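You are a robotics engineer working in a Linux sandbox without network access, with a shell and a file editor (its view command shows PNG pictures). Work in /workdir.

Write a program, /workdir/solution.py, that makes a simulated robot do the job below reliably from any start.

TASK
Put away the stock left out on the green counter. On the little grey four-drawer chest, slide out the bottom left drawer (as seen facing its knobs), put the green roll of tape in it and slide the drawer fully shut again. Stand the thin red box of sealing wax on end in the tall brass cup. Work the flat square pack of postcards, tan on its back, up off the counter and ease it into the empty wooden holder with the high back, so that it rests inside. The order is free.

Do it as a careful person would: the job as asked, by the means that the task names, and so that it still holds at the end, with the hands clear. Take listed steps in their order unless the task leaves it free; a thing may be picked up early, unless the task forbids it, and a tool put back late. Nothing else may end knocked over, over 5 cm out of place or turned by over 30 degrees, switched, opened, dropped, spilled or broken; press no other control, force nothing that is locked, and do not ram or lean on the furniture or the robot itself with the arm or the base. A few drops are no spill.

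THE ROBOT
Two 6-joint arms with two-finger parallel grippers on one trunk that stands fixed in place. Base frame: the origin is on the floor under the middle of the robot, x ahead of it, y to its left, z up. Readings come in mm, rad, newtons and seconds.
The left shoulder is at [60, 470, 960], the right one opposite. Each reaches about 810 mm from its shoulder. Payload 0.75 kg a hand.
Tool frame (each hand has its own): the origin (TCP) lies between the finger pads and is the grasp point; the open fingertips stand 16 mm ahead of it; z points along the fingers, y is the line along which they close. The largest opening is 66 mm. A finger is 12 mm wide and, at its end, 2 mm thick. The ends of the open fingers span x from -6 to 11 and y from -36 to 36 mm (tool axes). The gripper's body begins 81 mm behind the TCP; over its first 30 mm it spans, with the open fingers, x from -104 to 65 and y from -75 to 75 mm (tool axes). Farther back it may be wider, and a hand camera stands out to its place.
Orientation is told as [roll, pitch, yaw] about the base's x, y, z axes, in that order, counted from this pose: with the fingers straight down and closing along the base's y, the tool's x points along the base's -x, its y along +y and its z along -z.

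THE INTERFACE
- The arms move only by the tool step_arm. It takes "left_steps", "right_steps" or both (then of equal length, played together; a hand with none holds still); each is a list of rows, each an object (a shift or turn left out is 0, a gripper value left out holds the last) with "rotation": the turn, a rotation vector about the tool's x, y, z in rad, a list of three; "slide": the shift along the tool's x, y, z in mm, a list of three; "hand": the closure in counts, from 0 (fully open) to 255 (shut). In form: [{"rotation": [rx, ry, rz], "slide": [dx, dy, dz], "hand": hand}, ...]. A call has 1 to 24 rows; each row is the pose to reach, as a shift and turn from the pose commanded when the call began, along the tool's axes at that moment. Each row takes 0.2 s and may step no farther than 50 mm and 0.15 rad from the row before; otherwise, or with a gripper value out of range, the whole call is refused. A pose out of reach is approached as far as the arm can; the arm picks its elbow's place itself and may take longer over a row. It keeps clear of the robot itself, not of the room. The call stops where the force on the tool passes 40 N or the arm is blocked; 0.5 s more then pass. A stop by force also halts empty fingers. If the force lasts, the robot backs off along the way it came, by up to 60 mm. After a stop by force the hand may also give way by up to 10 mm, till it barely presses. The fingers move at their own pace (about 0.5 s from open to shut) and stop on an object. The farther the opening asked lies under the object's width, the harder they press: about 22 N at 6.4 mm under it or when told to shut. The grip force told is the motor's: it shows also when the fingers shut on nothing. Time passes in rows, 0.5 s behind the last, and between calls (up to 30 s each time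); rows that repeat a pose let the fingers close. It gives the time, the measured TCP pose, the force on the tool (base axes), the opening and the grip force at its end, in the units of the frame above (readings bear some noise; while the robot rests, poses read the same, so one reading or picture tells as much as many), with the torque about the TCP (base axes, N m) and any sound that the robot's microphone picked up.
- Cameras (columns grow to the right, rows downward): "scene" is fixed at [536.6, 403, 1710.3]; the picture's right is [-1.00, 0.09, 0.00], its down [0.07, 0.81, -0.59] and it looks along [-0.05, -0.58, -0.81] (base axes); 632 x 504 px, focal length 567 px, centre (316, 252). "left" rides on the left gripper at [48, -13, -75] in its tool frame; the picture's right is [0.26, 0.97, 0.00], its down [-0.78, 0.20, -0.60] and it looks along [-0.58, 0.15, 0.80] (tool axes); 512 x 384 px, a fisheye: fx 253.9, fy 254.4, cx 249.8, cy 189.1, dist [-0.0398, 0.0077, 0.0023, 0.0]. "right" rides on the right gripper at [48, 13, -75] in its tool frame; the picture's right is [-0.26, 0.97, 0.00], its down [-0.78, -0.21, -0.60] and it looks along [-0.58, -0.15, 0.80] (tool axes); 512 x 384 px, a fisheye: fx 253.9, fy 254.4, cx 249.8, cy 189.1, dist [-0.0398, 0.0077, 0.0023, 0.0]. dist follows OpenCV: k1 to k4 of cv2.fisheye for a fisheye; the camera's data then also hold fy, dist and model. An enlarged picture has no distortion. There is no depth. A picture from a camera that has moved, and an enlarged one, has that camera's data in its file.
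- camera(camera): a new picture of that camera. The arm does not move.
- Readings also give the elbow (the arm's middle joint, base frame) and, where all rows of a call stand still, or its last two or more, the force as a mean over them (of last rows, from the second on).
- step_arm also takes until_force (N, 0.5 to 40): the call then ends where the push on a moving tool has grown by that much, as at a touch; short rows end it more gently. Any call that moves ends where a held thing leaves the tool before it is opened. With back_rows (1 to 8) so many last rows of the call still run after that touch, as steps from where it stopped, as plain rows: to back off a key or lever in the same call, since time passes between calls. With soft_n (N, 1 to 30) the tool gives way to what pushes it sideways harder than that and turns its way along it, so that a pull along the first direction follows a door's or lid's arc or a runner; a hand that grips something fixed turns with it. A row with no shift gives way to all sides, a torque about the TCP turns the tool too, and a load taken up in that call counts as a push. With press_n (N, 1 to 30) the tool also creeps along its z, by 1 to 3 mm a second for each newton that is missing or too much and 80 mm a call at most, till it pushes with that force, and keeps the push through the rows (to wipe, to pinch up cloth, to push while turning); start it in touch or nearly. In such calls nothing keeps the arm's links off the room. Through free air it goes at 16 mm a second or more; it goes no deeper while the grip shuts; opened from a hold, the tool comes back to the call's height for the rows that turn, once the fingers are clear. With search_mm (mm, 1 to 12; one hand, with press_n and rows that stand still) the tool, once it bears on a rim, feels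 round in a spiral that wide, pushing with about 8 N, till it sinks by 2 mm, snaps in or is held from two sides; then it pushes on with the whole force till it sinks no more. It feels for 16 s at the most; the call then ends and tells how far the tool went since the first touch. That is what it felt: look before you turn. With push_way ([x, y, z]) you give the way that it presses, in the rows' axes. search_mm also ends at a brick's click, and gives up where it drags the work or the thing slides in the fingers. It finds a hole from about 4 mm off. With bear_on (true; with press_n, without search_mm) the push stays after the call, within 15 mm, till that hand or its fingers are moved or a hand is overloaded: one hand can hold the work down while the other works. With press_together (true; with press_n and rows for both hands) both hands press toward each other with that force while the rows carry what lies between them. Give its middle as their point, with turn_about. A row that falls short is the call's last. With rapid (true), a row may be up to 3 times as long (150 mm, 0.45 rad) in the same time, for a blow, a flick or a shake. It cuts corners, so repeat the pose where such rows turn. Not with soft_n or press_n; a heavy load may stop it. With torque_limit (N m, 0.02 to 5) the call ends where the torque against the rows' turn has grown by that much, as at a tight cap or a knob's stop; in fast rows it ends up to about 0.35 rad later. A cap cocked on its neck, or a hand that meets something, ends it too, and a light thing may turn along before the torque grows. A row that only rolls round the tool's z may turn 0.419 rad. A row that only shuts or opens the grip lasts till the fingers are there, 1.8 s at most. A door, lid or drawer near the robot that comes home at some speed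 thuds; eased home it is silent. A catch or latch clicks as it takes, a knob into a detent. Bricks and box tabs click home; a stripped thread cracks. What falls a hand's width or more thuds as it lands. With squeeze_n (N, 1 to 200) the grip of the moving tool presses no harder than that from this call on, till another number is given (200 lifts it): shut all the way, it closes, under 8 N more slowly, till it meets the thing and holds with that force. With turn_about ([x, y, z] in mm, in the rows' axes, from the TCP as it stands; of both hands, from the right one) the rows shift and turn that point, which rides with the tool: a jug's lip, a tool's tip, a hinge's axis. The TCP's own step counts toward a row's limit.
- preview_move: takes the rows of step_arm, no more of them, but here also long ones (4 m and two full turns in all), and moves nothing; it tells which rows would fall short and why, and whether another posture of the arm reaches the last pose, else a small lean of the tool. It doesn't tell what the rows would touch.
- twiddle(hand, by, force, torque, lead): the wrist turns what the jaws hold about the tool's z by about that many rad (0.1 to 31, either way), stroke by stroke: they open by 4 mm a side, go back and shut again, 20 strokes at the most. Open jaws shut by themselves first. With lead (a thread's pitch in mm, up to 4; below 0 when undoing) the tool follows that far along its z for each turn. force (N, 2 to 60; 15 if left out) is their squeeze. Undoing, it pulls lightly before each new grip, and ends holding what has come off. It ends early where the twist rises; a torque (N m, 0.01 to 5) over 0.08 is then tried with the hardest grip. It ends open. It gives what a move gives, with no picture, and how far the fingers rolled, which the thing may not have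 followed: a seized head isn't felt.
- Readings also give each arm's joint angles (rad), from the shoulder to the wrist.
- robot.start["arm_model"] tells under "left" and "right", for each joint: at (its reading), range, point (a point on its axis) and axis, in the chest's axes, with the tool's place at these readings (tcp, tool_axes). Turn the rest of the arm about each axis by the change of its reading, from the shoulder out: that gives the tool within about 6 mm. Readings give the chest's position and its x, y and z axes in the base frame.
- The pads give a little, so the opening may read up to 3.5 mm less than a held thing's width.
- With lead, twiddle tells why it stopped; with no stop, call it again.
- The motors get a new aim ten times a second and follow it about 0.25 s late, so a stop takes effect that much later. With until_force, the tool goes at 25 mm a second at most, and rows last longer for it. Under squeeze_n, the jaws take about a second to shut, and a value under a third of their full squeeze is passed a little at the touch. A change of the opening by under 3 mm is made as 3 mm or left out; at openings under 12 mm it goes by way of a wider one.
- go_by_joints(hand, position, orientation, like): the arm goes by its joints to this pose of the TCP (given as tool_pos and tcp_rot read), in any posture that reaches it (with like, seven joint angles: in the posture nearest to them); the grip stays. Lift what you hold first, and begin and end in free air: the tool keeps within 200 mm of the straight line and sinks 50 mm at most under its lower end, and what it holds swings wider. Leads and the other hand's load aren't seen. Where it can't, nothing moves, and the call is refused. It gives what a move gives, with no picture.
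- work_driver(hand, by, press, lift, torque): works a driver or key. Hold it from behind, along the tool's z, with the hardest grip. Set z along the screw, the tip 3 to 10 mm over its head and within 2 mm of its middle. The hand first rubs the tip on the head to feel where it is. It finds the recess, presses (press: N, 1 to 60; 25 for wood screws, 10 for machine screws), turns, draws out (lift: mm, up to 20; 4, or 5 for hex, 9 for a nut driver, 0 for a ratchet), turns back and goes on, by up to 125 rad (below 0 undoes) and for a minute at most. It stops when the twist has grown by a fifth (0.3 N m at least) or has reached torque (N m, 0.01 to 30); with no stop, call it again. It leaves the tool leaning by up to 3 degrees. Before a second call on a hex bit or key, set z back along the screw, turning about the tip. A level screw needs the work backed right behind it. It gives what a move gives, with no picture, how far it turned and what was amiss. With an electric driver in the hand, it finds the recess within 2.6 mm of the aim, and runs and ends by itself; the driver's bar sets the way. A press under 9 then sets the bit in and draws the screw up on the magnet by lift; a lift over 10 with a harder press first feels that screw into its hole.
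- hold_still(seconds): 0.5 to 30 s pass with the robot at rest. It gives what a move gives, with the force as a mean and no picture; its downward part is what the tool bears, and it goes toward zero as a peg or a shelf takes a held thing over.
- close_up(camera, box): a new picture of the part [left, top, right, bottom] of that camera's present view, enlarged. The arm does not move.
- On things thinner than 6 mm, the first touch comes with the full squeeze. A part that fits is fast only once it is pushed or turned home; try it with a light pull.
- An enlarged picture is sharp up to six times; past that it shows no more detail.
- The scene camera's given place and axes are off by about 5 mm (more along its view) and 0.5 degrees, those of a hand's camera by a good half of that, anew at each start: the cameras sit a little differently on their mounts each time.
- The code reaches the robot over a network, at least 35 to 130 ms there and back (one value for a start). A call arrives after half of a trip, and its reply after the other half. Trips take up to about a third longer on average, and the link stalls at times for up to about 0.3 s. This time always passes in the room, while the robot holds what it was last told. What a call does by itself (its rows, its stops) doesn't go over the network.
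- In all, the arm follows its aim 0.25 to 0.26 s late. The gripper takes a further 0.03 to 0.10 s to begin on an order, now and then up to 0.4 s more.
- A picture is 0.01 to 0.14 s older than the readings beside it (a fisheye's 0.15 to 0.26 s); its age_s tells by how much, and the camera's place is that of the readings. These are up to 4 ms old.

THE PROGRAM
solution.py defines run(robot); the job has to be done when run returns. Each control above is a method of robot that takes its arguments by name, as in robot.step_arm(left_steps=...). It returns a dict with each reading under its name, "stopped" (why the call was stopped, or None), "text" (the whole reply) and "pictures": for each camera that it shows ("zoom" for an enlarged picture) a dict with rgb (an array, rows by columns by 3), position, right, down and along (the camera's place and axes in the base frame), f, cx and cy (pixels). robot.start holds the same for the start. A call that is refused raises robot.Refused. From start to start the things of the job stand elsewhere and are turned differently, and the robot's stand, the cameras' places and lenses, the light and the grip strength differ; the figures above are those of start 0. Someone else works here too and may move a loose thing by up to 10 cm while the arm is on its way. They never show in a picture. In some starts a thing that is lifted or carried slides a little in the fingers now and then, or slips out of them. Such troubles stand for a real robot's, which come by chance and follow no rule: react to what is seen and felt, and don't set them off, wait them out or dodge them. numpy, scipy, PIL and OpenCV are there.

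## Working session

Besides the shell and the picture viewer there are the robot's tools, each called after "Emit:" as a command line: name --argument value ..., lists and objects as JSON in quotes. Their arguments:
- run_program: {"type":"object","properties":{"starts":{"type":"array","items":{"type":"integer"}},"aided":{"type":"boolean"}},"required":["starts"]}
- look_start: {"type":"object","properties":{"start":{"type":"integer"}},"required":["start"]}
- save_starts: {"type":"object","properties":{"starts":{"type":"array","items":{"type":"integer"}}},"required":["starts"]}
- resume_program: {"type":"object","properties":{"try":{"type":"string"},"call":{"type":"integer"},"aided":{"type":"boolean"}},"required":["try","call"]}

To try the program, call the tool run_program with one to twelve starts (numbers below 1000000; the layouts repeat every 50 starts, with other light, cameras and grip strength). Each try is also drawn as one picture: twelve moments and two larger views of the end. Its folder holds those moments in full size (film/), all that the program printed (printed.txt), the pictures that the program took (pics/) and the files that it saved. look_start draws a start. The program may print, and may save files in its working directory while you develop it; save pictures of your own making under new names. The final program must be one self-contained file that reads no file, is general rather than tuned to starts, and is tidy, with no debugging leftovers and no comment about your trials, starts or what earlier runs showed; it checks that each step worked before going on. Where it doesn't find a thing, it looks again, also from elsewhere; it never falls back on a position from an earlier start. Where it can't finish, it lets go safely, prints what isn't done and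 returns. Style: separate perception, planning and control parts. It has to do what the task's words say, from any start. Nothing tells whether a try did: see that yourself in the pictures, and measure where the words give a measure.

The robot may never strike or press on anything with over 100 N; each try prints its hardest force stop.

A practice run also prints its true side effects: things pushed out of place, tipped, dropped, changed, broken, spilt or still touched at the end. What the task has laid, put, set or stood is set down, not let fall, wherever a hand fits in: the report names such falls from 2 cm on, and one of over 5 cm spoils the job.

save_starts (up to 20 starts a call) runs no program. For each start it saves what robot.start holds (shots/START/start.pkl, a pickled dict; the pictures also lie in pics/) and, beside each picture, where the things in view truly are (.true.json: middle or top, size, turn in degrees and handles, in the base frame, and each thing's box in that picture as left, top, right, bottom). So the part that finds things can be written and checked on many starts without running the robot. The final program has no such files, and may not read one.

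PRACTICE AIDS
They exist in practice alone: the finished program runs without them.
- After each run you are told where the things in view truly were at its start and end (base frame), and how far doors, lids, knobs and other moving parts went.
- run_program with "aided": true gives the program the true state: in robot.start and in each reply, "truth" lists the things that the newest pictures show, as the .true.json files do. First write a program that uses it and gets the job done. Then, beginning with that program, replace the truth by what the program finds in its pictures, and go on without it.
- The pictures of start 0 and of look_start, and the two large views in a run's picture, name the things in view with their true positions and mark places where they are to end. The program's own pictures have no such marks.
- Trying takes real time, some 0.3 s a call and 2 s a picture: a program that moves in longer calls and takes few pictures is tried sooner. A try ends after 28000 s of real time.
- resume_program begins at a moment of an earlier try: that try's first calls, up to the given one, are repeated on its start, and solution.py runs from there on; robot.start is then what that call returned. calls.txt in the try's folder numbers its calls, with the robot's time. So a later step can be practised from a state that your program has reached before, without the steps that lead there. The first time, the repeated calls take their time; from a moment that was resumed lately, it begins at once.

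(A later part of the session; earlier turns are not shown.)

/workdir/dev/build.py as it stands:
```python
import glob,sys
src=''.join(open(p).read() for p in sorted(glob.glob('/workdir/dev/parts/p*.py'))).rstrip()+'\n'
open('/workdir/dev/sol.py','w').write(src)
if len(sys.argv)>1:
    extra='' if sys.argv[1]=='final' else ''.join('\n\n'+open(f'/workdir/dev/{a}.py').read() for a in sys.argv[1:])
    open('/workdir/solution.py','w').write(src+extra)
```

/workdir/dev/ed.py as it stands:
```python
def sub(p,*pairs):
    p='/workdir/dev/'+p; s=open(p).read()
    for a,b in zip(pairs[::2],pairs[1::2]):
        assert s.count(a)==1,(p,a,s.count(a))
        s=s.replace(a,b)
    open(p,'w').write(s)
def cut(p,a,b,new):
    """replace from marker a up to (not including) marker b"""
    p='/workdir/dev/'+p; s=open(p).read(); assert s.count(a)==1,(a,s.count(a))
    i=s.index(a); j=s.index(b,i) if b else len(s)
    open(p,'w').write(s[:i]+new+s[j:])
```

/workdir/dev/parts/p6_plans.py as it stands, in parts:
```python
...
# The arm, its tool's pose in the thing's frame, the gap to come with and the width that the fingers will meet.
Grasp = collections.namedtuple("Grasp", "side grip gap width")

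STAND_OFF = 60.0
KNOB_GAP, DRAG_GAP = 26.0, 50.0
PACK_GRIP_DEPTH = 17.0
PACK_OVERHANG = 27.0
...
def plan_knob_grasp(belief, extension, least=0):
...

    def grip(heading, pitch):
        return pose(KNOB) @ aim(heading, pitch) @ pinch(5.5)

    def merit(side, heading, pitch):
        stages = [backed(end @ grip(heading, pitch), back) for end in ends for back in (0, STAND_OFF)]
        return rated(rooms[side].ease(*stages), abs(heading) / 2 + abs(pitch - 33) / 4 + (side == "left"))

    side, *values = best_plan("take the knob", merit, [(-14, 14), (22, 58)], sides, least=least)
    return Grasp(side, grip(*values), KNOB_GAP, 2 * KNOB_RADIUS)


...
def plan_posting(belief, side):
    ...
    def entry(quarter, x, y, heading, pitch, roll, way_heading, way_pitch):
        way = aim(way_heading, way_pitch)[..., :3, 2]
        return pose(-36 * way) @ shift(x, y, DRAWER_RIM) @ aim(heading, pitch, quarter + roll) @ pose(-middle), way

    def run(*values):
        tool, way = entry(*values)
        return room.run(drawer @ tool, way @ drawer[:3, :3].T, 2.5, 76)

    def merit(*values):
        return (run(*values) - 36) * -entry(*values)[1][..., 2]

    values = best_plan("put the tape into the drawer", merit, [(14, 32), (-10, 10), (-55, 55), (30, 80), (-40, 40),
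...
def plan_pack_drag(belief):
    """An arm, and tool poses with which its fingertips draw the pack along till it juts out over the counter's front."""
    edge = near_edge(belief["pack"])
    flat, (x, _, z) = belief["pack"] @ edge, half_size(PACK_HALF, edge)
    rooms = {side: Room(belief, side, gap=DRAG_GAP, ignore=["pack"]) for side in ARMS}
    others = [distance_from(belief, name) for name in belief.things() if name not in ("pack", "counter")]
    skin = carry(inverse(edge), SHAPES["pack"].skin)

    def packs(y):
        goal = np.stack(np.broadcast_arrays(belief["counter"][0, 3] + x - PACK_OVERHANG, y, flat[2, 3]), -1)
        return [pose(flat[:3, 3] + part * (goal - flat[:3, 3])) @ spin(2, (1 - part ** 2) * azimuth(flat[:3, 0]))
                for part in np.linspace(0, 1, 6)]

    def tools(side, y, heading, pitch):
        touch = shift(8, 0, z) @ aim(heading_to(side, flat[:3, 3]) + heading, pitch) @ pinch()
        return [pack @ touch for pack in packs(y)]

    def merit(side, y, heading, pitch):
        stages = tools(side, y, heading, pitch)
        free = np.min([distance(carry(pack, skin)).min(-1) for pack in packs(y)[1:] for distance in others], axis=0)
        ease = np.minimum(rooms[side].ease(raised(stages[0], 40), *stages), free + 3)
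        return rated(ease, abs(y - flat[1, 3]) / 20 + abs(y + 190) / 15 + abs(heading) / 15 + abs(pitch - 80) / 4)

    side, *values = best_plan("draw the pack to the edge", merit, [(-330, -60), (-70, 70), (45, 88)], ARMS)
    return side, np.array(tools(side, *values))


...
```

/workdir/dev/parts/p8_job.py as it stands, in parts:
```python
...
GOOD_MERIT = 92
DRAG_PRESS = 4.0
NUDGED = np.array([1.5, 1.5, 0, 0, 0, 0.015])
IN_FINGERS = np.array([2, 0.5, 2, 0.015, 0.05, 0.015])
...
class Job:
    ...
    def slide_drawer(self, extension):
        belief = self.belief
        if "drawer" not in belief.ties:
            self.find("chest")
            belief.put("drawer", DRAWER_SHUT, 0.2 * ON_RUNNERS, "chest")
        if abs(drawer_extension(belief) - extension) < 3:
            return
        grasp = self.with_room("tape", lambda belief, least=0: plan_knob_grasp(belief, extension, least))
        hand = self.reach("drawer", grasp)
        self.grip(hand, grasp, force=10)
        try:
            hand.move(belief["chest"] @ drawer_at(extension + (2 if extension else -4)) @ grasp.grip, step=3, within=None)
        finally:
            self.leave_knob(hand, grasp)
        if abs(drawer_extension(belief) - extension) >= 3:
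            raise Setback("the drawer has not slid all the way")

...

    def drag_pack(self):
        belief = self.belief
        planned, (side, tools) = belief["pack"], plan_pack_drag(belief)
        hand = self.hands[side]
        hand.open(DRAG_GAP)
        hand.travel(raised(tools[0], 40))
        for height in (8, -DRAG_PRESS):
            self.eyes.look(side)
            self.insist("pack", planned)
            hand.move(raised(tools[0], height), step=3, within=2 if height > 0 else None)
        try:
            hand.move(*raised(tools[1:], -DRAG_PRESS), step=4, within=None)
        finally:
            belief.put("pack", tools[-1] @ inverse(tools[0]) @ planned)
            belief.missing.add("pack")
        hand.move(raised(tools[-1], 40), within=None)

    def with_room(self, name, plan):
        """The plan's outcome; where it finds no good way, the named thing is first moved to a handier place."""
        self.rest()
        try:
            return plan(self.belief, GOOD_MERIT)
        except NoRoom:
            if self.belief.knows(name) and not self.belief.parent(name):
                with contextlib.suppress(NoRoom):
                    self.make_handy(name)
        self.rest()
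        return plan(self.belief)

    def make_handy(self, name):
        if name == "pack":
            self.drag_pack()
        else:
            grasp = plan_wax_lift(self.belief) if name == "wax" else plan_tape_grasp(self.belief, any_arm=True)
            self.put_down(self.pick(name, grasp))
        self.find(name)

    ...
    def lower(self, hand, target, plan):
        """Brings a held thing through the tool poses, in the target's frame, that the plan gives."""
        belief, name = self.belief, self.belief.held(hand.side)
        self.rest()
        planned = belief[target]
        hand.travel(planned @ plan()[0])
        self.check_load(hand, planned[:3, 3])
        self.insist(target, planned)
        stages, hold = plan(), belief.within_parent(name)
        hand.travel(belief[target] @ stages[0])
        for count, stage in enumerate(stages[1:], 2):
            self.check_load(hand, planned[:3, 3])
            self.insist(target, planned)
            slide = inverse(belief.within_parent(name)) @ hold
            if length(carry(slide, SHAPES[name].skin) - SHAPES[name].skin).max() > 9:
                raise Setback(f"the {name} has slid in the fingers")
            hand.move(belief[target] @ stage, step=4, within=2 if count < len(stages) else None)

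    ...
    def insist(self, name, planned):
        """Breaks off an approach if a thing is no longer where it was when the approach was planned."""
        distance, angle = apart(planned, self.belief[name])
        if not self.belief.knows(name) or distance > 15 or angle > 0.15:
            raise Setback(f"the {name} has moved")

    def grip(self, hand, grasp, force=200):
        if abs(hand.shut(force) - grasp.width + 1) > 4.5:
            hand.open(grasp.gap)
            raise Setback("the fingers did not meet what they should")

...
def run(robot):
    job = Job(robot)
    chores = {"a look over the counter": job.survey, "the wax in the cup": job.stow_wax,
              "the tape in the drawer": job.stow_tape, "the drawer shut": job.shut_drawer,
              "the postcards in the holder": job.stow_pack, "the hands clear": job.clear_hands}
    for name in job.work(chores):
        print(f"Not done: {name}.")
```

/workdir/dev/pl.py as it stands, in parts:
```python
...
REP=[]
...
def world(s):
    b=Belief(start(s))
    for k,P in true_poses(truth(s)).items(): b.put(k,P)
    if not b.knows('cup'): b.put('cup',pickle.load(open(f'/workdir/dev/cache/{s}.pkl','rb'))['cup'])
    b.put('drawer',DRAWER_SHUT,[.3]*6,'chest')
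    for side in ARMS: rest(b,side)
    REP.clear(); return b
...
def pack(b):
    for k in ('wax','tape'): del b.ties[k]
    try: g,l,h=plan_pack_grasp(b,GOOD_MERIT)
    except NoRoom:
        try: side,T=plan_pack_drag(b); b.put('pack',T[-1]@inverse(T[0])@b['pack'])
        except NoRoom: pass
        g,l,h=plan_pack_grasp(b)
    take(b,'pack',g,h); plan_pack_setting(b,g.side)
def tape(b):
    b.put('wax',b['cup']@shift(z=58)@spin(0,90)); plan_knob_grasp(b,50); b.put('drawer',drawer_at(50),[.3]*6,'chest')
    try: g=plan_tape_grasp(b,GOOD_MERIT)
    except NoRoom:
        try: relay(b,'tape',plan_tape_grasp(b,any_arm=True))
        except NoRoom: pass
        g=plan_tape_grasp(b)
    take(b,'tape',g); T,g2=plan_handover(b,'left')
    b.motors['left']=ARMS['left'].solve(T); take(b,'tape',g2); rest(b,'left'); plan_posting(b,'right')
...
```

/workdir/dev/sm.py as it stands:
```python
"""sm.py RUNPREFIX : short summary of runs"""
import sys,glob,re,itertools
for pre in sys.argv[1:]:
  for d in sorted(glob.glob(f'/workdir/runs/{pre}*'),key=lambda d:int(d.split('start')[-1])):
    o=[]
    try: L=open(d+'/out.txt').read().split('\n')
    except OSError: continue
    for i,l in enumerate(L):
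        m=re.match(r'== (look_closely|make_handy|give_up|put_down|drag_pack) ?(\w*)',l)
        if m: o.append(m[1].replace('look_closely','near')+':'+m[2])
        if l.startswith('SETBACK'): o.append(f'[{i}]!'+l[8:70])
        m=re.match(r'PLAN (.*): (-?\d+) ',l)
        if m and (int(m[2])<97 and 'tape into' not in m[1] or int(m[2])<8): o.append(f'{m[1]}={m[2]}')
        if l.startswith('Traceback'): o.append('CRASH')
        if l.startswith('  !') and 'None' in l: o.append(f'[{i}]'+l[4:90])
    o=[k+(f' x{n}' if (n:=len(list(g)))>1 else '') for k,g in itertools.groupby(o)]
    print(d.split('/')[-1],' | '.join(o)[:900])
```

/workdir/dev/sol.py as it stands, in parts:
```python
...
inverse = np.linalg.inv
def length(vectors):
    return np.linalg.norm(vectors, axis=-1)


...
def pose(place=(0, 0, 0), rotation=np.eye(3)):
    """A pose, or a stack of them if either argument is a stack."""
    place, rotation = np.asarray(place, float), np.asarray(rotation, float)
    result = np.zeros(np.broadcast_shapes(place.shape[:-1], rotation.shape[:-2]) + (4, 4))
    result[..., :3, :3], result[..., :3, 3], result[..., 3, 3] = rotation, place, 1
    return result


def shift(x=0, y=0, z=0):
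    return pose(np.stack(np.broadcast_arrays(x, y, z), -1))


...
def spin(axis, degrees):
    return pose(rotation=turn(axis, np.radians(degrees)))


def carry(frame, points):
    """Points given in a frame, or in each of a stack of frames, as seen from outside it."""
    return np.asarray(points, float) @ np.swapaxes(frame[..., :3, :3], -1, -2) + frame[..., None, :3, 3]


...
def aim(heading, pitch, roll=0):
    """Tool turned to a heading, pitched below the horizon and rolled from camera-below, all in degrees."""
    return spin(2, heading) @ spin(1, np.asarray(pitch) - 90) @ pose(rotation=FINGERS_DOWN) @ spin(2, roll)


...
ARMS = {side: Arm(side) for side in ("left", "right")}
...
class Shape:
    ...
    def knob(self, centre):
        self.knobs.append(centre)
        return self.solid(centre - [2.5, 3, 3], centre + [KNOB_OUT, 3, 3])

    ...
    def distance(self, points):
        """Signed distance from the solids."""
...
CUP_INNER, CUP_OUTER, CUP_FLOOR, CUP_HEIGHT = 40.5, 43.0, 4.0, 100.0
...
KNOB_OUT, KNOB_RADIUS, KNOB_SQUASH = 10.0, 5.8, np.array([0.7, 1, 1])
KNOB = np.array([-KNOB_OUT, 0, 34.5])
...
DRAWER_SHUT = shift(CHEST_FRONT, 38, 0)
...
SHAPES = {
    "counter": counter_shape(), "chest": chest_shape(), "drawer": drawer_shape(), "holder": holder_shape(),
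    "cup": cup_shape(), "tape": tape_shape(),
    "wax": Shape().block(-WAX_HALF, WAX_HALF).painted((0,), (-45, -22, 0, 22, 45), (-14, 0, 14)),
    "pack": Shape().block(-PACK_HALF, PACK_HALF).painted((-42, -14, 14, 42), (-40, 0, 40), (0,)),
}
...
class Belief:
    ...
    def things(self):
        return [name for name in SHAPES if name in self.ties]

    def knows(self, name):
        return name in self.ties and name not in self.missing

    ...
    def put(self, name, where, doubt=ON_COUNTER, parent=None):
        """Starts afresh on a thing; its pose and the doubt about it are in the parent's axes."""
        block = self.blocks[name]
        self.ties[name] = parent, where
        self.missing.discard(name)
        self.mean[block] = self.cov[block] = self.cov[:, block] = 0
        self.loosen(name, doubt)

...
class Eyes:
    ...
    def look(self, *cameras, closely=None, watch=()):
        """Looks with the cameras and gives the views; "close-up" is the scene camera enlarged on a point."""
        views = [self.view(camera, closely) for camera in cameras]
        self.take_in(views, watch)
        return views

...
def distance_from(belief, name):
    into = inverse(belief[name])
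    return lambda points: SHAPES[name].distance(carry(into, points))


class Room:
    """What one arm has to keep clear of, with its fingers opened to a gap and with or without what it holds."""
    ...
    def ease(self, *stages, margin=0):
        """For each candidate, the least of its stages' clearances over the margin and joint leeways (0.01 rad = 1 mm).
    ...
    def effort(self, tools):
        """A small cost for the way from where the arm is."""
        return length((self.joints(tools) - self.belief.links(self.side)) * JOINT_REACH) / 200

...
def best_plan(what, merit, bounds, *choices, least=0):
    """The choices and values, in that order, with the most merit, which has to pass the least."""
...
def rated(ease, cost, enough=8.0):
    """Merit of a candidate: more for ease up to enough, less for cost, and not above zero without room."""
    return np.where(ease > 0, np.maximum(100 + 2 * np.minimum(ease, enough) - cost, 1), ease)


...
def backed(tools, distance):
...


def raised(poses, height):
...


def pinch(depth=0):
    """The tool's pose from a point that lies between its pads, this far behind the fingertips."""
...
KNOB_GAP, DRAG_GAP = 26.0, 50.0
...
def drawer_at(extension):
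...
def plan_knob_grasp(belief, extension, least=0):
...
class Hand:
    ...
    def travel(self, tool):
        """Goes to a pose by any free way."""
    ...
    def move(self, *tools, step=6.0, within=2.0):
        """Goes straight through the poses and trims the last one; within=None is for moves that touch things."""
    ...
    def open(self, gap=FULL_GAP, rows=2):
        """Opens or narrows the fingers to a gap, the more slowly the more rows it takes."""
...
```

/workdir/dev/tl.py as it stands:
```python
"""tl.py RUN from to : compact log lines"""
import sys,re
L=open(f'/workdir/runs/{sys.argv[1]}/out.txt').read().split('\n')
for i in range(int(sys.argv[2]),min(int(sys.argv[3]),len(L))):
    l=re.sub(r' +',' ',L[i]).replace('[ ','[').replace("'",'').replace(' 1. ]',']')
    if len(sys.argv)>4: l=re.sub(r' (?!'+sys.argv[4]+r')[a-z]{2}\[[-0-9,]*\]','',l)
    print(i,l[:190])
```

```bash
cd /workdir/dev; python3 sm.py 018 | cut -c1-420; ls ../runs/018_start116/film
```

```text
018_start109 
018_start110 near:wax | near:cup | near:tape
018_start112 
018_start114 near:cup | [54]!the wax has slid in the fingers | near:cup | [213]!the pack has moved | [224]!there is no room to take the pack | make_handy:pack | drag_pack:
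018_start115 
018_start116 [66]!there is no room to take the knob | make_handy:tape | put_down:left | put the tape down=91 | [86]!the left arm was stopped: stopped in row 3 (left hand): the he | give_up:tape | [98]!there is no room to take the knob | make_handy:tape | put_down:right | put the tape down=70 | [128]!there is no room to take the knob | [135]!there is no room to take the knob | make_handy:tape | put_down:left | put the
018_start117 near:wax | near:holder
018_start119 [128]!the tape has slid in the fingers | [142]!the tape has slid in the fingers | put_down:right | put the tape down=71 | [205]!the tape has slid in the fingers
018_start120 near:holder
018_start121 
018_start122 [90]!the tape has moved
018_start123 near:wax
00_0s.png
01_43s.png
02_83s.png
03_108s.png
04_150s.png
05_210s.png
06_280s.png
07_344s.png
08_414s.png
09_461s.png
10_511s.png
11_551s.png
```

View /workdir/runs/018_start116/film.png

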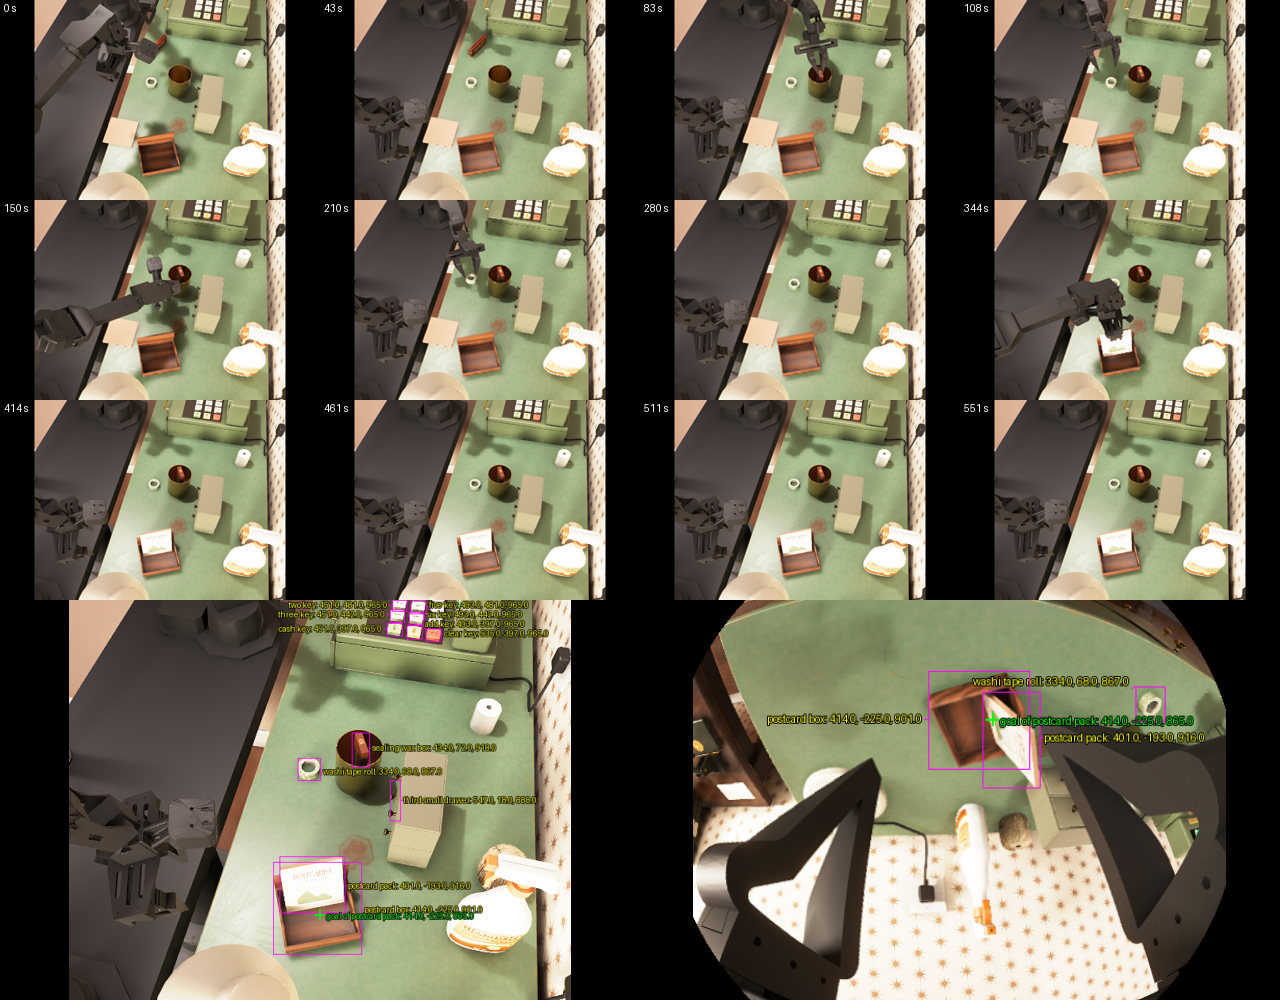

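```bash
cd /workdir/dev; cat > /tmp/k.py <<'E'
from pl import *
for s in range(50):
    if s==46: continue
    try:
        b=world(s); b.put('wax',b['cup']@shift(z=58)@spin(0,90))
        pts=carry(b['chest']@drawer_at(50),SHAPES['drawer'].skin)
        d={k:round(distance_from(b,k)(pts).min()) for k in ('cup','holder','tape') if k in b.ties}
        try: plan_knob_grasp(b,50)
        except Setback: pass
        if min(d.values())<45 or '116' not in REP[0] and '115' not in REP[0]: print(s,d,*REP,flush=True)
    except KeyError as e: print(s,'no',e)
b=world(16); b.put('wax',b['cup']@shift(z=58)@spin(0,90)); del b.ties['tape']
rooms={side:Room(b,side,gap=KNOB_GAP,ignore=['drawer']) for side in ARMS}
ends=b['drawer'],b['chest']@drawer_at(50)
for H in (14,25,35,45,60):
  for R in (0.01,180):
    def merit(side,h,p,r):
        g=pose(KNOB)@aim(h,p,r)@pinch(5.5)
        return rooms[side].ease(*[backed(e@g,k) for e in ends for k in (0,60)])+50
    REP.clear(); sol.best_plan('k',merit,[(-H,H),(10,75),(-R,R)],['right']); print(H,R,REP)
E
./py /tmp/k.py
```

```text
4 {'cup': 37, 'holder': 93, 'tape': 157} take:116 [right,0,33]
7 {'cup': 200, 'holder': 221, 'tape': 29} take:116 [right,0,33]
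16 {'cup': 0, 'holder': 137, 'tape': 121} FAIL(take the knob)
18 {'cup': 48, 'holder': 147, 'tape': 171} take:101 [right,14,23]
23 {'cup': 126, 'holder': 144, 'tape': 34} take:116 [right,0,33]
31 {'cup': 55, 'holder': 42, 'tape': 72} take:116 [right,0,33]
32 {'cup': 34, 'holder': 138, 'tape': 190} take:116 [right,0,33]
41 {'cup': 43, 'holder': 125, 'tape': 132} take:116 [right,0,33]
42 {'cup': 110, 'holder': 61, 'tape': 151} take:111 [left,0,49]
14 0.01 ['k:50 [right,-11,26,0]']
14 180 ['k:50 [right,3,33,100]']
25 0.01 ['k:50 [right,-1,48,0]']
25 180 ['k:50 [right,21,61,-58]']
35 0.01 ['k:50 [right,-1,48,0]']
35 180 ['k:50 [right,-8,39,75]']
45 0.01 ['k:50 [right,38,31,0]']
45 180 ['k:50 [right,39,22,-9]']
60 0.01 ['k:50 [right,41,26,0]']
60 180 ['k:50 [right,30,39,128]']
```

```bash
cd /workdir/dev; python3 tl.py 018_start119 112 150 | cut -c1-170; python3 tl.py 018_start114 40 62 | cut -c1-170
```

```text
112 == shut 200 (call 107)
113  gap 14.3
114  l 110 rows 5 to [405.6 22.7 935. ] err [0. -0.8 3. ] F [12. -11. -6.] gap 66.0 touch
115 PLAN rest the arm: 160 [260, 290, 1100] 0.2s
116  l 111 rows 19 to [260.4 292. 1099.6] err [-1.8 1. 1.9] F [8. -5. 3.] gap 66.0 
117 look 39 call 114 take_in [right, scene] 2.4s {} ch[0,-1,0] ho[0,-1,0] pa[-1,-1,1] wa[0,0,1] cu[1,-1,0] ta[-1,0,1]
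118 look 40 call 114 locate [right, scene] 0.9s (tape, 10, 0.43, [5.1 -0.2 24.5]) ch[0,-1,0] ho[0,-1,0] pa[-1,-1,1] wa[0,0,1] cu[1,-1,0] ta[-1,1,2]
119 == lower right drawer (call 114)
120 PLAN put the tape into the drawer: 13 [135, 30, -6, 30, 56, -13, 1, 52] 43.8s
121  r 115 rows 15 to [509.3 -1.3 972.5] err [0.3 -0.6 -0.3] F [-18. -21. -6.] gap 14.3 
122 look 41 call 117 take_in [right, scene] 2.0s {} ch[0,-1,0] ho[0,-1,0] pa[-1,-1,1] wa[0,0,1] cu[1,-1,0] ta[-3,-1,3]
123 look 42 call 117 locate [right, scene] 6.4s (tape, 10, 0.31, [5.8 -0.1 23.3]) ch[0,-1,0] ho[0,-1,0] pa[-1,-1,1] wa[0,0,1] cu[1,-1,0] ta[-3,0,3]
124 PLAN put the tape into the drawer: 11 [-45, 28, -4, 43, 51, 6, -17, 46] 41.4s
125  r 119 rows 10 to [505.9 15.7 970.6] err [0. -0.6 -3.8] F [-5. -5. 2.] gap 14.3 
126 look 43 call 121 take_in [right, scene] 1.4s {} ch[0,-1,0] ho[0,-1,0] pa[-1,-1,1] wa[0,0,1] cu[1,0,0] ta[-2,-4,2]
127 look 44 call 121 locate [right, scene] 4.7s (tape, 10, 0.25, [5.2 -0.4 25.4]) ch[0,-1,0] ho[0,-1,0] pa[-1,-1,1] wa[0,0,1] cu[1,-1,0] ta[-1,-2,1]
128 SETBACK the tape has slid in the fingers
129 == recover (call 121)
130  r 122 rows 9 to [484. 14.7 1011. ] err [0.8 1. 1.3] F [9. 10. -2.] gap 14.3 touch
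131 == stow_tape (call 122)
132 == slide_drawer 50.0 (call 122)
133 == lower right drawer (call 122)
134 PLAN put the tape into the drawer: 13 [-45, 27, -3, 42, 55, 8, -19, 55] 29.4s
135  r 123 rows 3 to [508.5 17.1 978.1] err [0.7 -1.2 -1. ] F [-19. -22. -6.] gap 14.3 
136 look 45 call 125 take_in [right, scene] 0.6s {} ch[1,-1,0] ho[0,-1,0] pa[-1,-1,1] wa[0,0,1] cu[1,-1,0] ta[-1,-2,1]
137 look 46 call 125 locate [right, scene] 2.3s (tape, 10, 0.28, [5.4 -0.4 24.7]) ch[1,-1,0] ho[0,-1,0] pa[-1,-1,1] wa[0,0,1] cu[1,-1,0] ta[-1,-2,1]
138 PLAN put the tape into the drawer: 14 [135, 25, -7, 36, 59, -19, 8, 59] 21.2s
139  r 127 rows 10 to [510.9 -4.8 976. ] err [0.6 -1.1 -0.9] F [-19. -22. -7.] gap 14.3 
140 look 47 call 129 take_in [right, scene] 1.0s {} ch[1,-1,0] ho[0,-1,0] pa[-1,-1,1] wa[0,0,1] cu[1,-1,0] ta[-2,0,2]
141 look 48 call 129 locate [right, scene] 3.2s (tape, 10, 0.35, [5.5 0.3 24.1]) ch[1,-1,0] ho[0,-2,0] pa[-1,-1,1] wa[0,0,1] cu[1,-1,0] ta[-1,1,2]
142 SETBACK the tape has slid in the fingers
143 == recover (call 129)
144  r 130 rows 9 to [483.2 -35.2 1003.8] err [-0.7 -0.4 -2. ] F [19. 20. 5.] gap 14.3 touch
145 == put_down right (call 130)
146 PLAN put the tape down: 71 [99, 70, 6, 25] 5.6s
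147  r 132 rows 12 to [355.6 72.2 928.4] err [-0.9 -0.5 -2.5] F [-0. -1. 4.] gap 14.3 
148 look 49 call 134 take_in [right, scene] 1.4s {} ch[1,-1,0] ho[1,-1,0] pa[0,-1,1] wa[1,0,0] cu[1,-1,0] ta[-1,-1,1]
149 look 50 call 134 locate [right, scene] 0.5s (tape, 10, 0.44, [5.1 0.2 24.2]) ch[1,-1,0] ho[1,-1,0] pa[0,-1,1] wa[1,0,0] cu[1,-1,0] ta[-1,-1,1]
40 look 12 call 39 take_in [left, scene] 1.2s {} ch[-6,3,1] ho[-4,2,0] pa[-6,0,1] wa[-9,-2,1] cu[-8,6,0] ta[-7,3,0]
41 look 13 call 39 locate [left, scene] 2.6s (wax, 10, 0.2, [-23. 0.4 45.2]) ch[-6,4,1] ho[-4,2,0] pa[-6,0,1] wa[-9,-1,0] cu[-8,6,0] ta[-7,3,0]
42 PLAN stand the wax in the cup: 114 [17, 2, 0, 0, 7] 1.9s
43  l 40 rows 2 to [586.4 182.3 1094.2] err [0.4 -0.7 -0.3] F [-15. 11. -8.] gap 12.9 
44 look 14 call 42 take_in [left, scene] 1.5s {} ch[-6,3,1] ho[-4,2,0] pa[-6,0,1] wa[-8,2,-2] cu[-8,6,0] ta[-7,3,0]
45 look 15 call 42 locate [left, scene] 5.7s (wax, 10, 0.26, [-23. -0.1 43.6]) ch[-6,4,1] ho[-4,3,0] pa[-6,1,1] wa[-8,4,1] cu[-7,6,0] ta[-7,3,0]
46  l 43 rows 8 to [590.2 179.2 1062.9] err [0.1 0.1 -3.2] F [-4. 2. 1.] gap 12.9 
47  l 44 rows 1 to [590.2 179.2 1062.9] err [1.3 -0.6 1.5] F [1. -0. -9.] gap 12.9 
48  l 45 rows 1 to [590.1 179.2 1063. ] err [-0.2 -1.1 -0. ] F [5. -4. 0.] gap 12.9 
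49 look 16 call 47 take_in [left, scene] 0.5s {} ch[-6,4,1] ho[-4,3,0] pa[-6,1,1] wa[-7,4,2] cu[-7,6,0] ta[-7,3,0]
50 look 17 call 47 locate [left, scene] 0.1s (wax, 10, 0.36, [-24.1 -0. 43.9]) ch[-6,4,1] ho[-4,3,0] pa[-6,1,1] wa[-8,5,2] cu[-7,6,0] ta[-7,3,0]
51  l 48 rows 9 to [592. 177.6 1031.1] err [-0.8 0.3 0.5] F [1. -0. 6.] gap 12.9 
52 look 18 call 50 take_in [left, scene] 1.4s {} ch[-6,4,1] ho[-4,3,0] pa[-6,1,1] wa[-7,4,7] cu[-7,6,0] ta[-7,3,1]
53 look 19 call 50 locate [left, scene] 5.3s (wax, 10, 0.33, [-29. 0.3 49.7]) ch[-6,4,1] ho[-4,3,0] pa[-6,1,1] wa[-7,4,0] cu[-7,6,0] ta[-7,3,1]
54 SETBACK the wax has slid in the fingers
55 == recover (call 50)
56  l 51 rows 9 to [591.3 178.1 1081.6] err [-0.5 -0.7 -3.3] F [-16. 11. -8.] gap 12.9 touch
57 == stow_wax (call 51)
58 == find cup (call 51)
59 look 20 call 55 take_in [scene, scene, left, right] 4.3s {cup: 0.62} ch[-6,4,1] ho[-4,3,0] pa[-6,1,1] wa[-7,5,0] cu[-7,6,0] ta[-7,3,1]
60 == look_closely cup (call 55)
61 PLAN look closely: 106 [right, -1, 27, 292] 0.8s
```

```bash
cd /workdir/dev; cat > /tmp/k.py <<'E'
from pl import *
b=world(16); del b.ties['tape']; del b.ties['pack']; cup0=b['cup']
ends=b['drawer'],b['chest']@drawer_at(50)
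for d,a in ((0,0),(38,60),(38,90),(38,120),(38,150),(60,90),(80,90)):
  b.put('cup',shift(d*np.cos(np.radians(a)),d*np.sin(np.radians(a)))@cup0); b.put('wax',b['cup']@shift(z=58)@spin(0,90))
  room=Room(b,'right',gap=22,ignore=['drawer']); REP.clear()
  for H,R in ((14,0.01),(14,40),(25,0.01),(25,40),(35,40),(25,180)):
    def merit(h,p,r):
        g=pose(KNOB)@aim(h,p,r)@pinch(5.5)
        return room.ease(*[backed(e@g,k) for e in ends for k in (0,30,60)],margin=-40)-40+100
    sol.best_plan(f'{H}/{R:.0f}',merit,[(-H,H),(10,75),(-R,R)])
  print(d,a,*REP,flush=True)
E
sed -i 's/room.ease(\*\[backed(e@g,k) for e in ends for k in (0,30,60)\],margin=-40)-40+100/np.min([room.clearance(room.joints(backed(e@g,k))) for e in ends for k in (0,30,60)]+[100*room.arm.leeway(room.joints(e@g)) for e in ends],axis=0)+100/' /tmp/k.py; ./py /tmp/k.py
```

```text
0 0 14/0:87 [14,62,0] 14/40:87 [14,59,5] 25/0:89 [20,63,0] 25/40:91 [25,33,40] 35/40:97 [35,27,-40] 25/180:98 [25,40,123]
38 60 14/0:101 [14,21,0] 14/40:108 [14,27,-39] 25/0:114 [25,28,0] 25/40:115 [25,25,40] 35/40:116 [26,25,39] 25/180:115 [25,22,32]
38 90 14/0:96 [14,60,0] 14/40:108 [14,30,-40] 25/0:110 [25,26,0] 25/40:114 [25,25,40] 35/40:116 [26,25,39] 25/180:115 [25,26,42]
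38 120 14/0:95 [14,59,0] 14/40:102 [14,47,31] 25/0:102 [25,21,0] 25/40:111 [23,26,-37] 35/40:112 [32,27,1] 25/180:113 [23,28,50]
38 150 14/0:87 [14,62,0] 14/40:94 [14,60,22] 25/0:93 [25,57,0] 25/40:102 [25,37,40] 35/40:110 [31,25,-38] 25/180:110 [25,32,129]
60 90 14/0:110 [14,26,0] 14/40:116 [14,23,36] 25/0:116 [18,29,0] 25/40:118 [17,24,28] 35/40:118 [17,24,28] 25/180:118 [17,24,28]
80 90 14/0:118 [9,30,0] 14/40:119 [10,29,12] 25/0:118 [9,30,0] 25/40:119 [10,29,12] 35/40:119 [10,29,12] 25/180:119 [10,29,12]
```

```bash
cd /workdir/dev; cat > /tmp/e.py <<'E'
from ed import *
sub('parts/p6_plans.py',
'''KNOB_GAP, DRAG_GAP = 26.0, 50.0
''','''KNOB_GAP, SHOVE_GAP = 26.0, 50.0
CUP_PUSH, DRAG_PRESS = 34.0, 4.0
''',
'''    def grip(heading, pitch):
        return pose(KNOB) @ aim(heading, pitch) @ pinch(5.5)

    def merit(side, heading, pitch):
        stages = [backed(end @ grip(heading, pitch), back) for end in ends for back in (0, STAND_OFF)]
        return rated(rooms[side].ease(*stages), abs(heading) / 2 + abs(pitch - 33) / 4 + (side == "left"))

    side, *values = best_plan("take the knob", merit, [(-14, 14), (22, 58)], sides, least=least)
    return Grasp(side, grip(*values), KNOB_GAP, 2 * KNOB_RADIUS)
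''','''    def grip(heading, pitch, roll):
        return pose(KNOB) @ aim(heading, pitch, roll) @ pinch(5.5)

    def merit(side, heading, pitch, roll):
        stages = [backed(end @ grip(heading, pitch, roll), back) for end in ends for back in (0, STAND_OFF)]
        cost = abs(heading) / 2 + abs(pitch - 33) / 4 + abs(roll) / 8 + (side == "left")
        return rated(rooms[side].ease(*stages), cost)

    side, *values = best_plan("take the knob", merit, [(-22, 22), (22, 58), (-40, 40)], sides, least=least)
    return Grasp(side, grip(*values), KNOB_GAP, 2 * KNOB_RADIUS)


def cup_before_drawer(belief):
    if not belief.knows("cup"):
        return False
    x, y, _ = (inverse(belief["chest"] @ DRAWER_SHUT) @ belief["cup"])[:3, 3]
    return -220 < x < 0 and abs(y) < 125


def plan_cup_push(belief):
    """A shove that pushes the cup by its foot, between the open fingertips, a little out of the drawer's way."""
    cup = belief["cup"][:3, 3]
    aside, touch = np.sign(cup[1] - belief["drawer"][1, 3]), np.sqrt(CUP_OUTER ** 2 - SHOVE_GAP ** 2 / 4) + 3
    rooms = {side: (Room(belief, side, gap=SHOVE_GAP), Room(belief, side, gap=SHOVE_GAP, ignore=["cup"])) for side in ARMS}
    others = [distance_from(belief, name) for name in belief.things() if name not in ("cup", "wax", "counter")]

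    def tools(heading, pitch):
        start = pose(cup) @ spin(2, aside * heading) @ shift(-touch, 0, 18)
        near, touching, far = (start @ shift(way) @ aim(0, pitch) @ pinch() for way in (-12, 0, CUP_PUSH))
        return [backed(near, 45), near, touching, far, backed(far, 45)]

    def merit(side, heading, pitch):
        stages = tools(heading, pitch)
        moved = (stages[3] - stages[2])[:, None, :3, 3] + carry(belief["cup"], SHAPES["cup"].skin)
        free = np.min([distance(moved).min(-1) for distance in others], axis=0)
        ease = np.min([rooms[side][0].ease(*stages[:2]), rooms[side][1].ease(*stages), free], axis=0)
        return rated(ease, abs(heading - 72) / 3 + abs(pitch - 45) / 6)

    side, *values = best_plan("push the cup aside", merit, [(50, 110), (25, 62)], ARMS)
    return Shove(side, tools(*values))
''',
'''Grasp = collections.namedtuple("Grasp", "side grip gap width")
''','''Grasp = collections.namedtuple("Grasp", "side grip gap width")
# The arm and its tool's poses: clear of a thing, near it, touching it, any number moving it, and clear again.
Shove = collections.namedtuple("Shove", "side tools")
''',
'''    """An arm, and tool poses with which its fingertips draw the pack along till it juts out over the counter's front."""''',
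'''    """A shove that draws the pack along under the fingertips till it juts out over the counter's front."""''',
'''gap=DRAG_GAP, ignore=["pack"]''','''gap=SHOVE_GAP, ignore=["pack"]''',
'''    return side, np.array(tools(side, *values))
''','''    stages = np.array(tools(side, *values))
    return Shove(side, [raised(stages[0], 40), raised(stages[0], 8), *raised(stages, -DRAG_PRESS), raised(stages[-1], 40)])
''',
'''        return (run(*values) - 36) * -entry(*values)[1][..., 2]
''','''        tool, way = entry(*values)
        return (run(*values) - 36) * -way[..., 2] - room.effort(drawer @ tool)
''')
cut('parts/p8_job.py','    def drag_pack(self):','    def with_room','''    def shove(self, name, shove):
        """Moves a thing along the counter with the fingertips."""
        belief, hand, planned = self.belief, self.hands[shove.side], self.belief[name]
        clear, near, touching, *moving, leaving = shove.tools
        hand.open(SHOVE_GAP)
        hand.travel(clear)
        for tool, within in ((near, 2), (touching, None)):
            self.eyes.look(hand.side)
            self.insist(name, planned)
            hand.move(tool, step=3, within=within)
        self.shoved.add(name)
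        try:
            hand.move(*moving, step=4, within=None)
        finally:
            belief.put(name, moving[-1] @ inverse(touching) @ planned)
            belief.missing.add(name)
        hand.move(leaving, within=None)

''')
sub('parts/p8_job.py','DRAG_PRESS = 4.0\n','',
'''        if name == "pack":
            self.drag_pack()
''','''        if name in ("pack", "cup"):
            self.shove(name, plan_pack_drag(self.belief) if name == "pack" else plan_cup_push(self.belief))
''',
'''        grasp = self.with_room("tape", lambda belief, least=0: plan_knob_grasp(belief, extension, least))
''','''        in_the_way = "cup" if cup_before_drawer(belief) and "cup" not in self.shoved else "tape"
        grasp = self.with_room(in_the_way, lambda belief, least=0: plan_knob_grasp(belief, extension, least))
''',
'''for side in ARMS}

    def work''','''for side in ARMS}
        self.shoved = set()

    def work''',
'''length(carry(slide, SHAPES[name].skin) - SHAPES[name].skin).max() > 9:''','''SHAPES[name].distance(carry(slide, SHAPES[name].skin)).max() > 7:''')
sub('pl.py','''side,T=plan_pack_drag(b); b.put('pack',T[-1]@inverse(T[0])@b['pack'])''','''side,T=plan_pack_drag(b); b.put('pack',T[-2]@inverse(T[2])@b['pack'])''',
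'''plan_knob_grasp(b,50); b.put(''','''knob(b); b.put(''','''def tape(b):''','''def knob(b):
    try: plan_knob_grasp(b,50,GOOD_MERIT)
    except NoRoom:
        if cup_before_drawer(b):
            side,T=plan_cup_push(b); M=T[-2]@inverse(T[2])
            for k in ('cup','wax'): b.put(k,M@b[k])
        plan_knob_grasp(b,50)
def tape(b):''')
sub('sm.py','drag_pack','shove')
E
./py /tmp/e.py; python3 build.py harness main; ./py pl.py tape 16 18 42 31 32 4 41
```

```text
16 FAIL(take the knob) push:116 [right,72,45] take:103 [right,17,33,-31] take:111 [left,0,55] hand:123 [90,1,131,9,83,37,10,35] put:12 [-45,27,-7,41,57,1,0,56]
18 take:109 [right,4,33,40] take:111 [left,0,55] hand:122 [90,0,134,-108,88,42,11,30] put:12 [-45,27,-4,40,56,5,-7,55]
42 take:113 [right,0,33,-24] take:111 [left,0,58] hand:122 [-90,-1,133,91,90,109,40,26] put:11 [135,27,-7,35,60,-7,-5,60]
31 take:116 [right,0,33,0] take:111 [left,0,55] hand:122 [90,-1,130,39,87,100,7,1] put:12 [135,27,-4,32,59,-7,-15,53]
32 take:116 [right,0,33,0] take:111 [left,0,58] hand:126 [90,-1,131,43,68,88,32,27] put:10 [135,29,-7,32,60,-8,-3,62]
4 take:116 [right,0,33,0] take:111 [left,0,57] hand:127 [-90,2,132,19,64,90,31,4] put:12 [135,28,-7,34,60,-6,-5,59]
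41 take:116 [right,0,33,0] take:111 [left,0,55] hand:128 [-90,0,142,-1,60,95,28,9] put:12 [135,26,-5,37,59,-4,-9,56]
```

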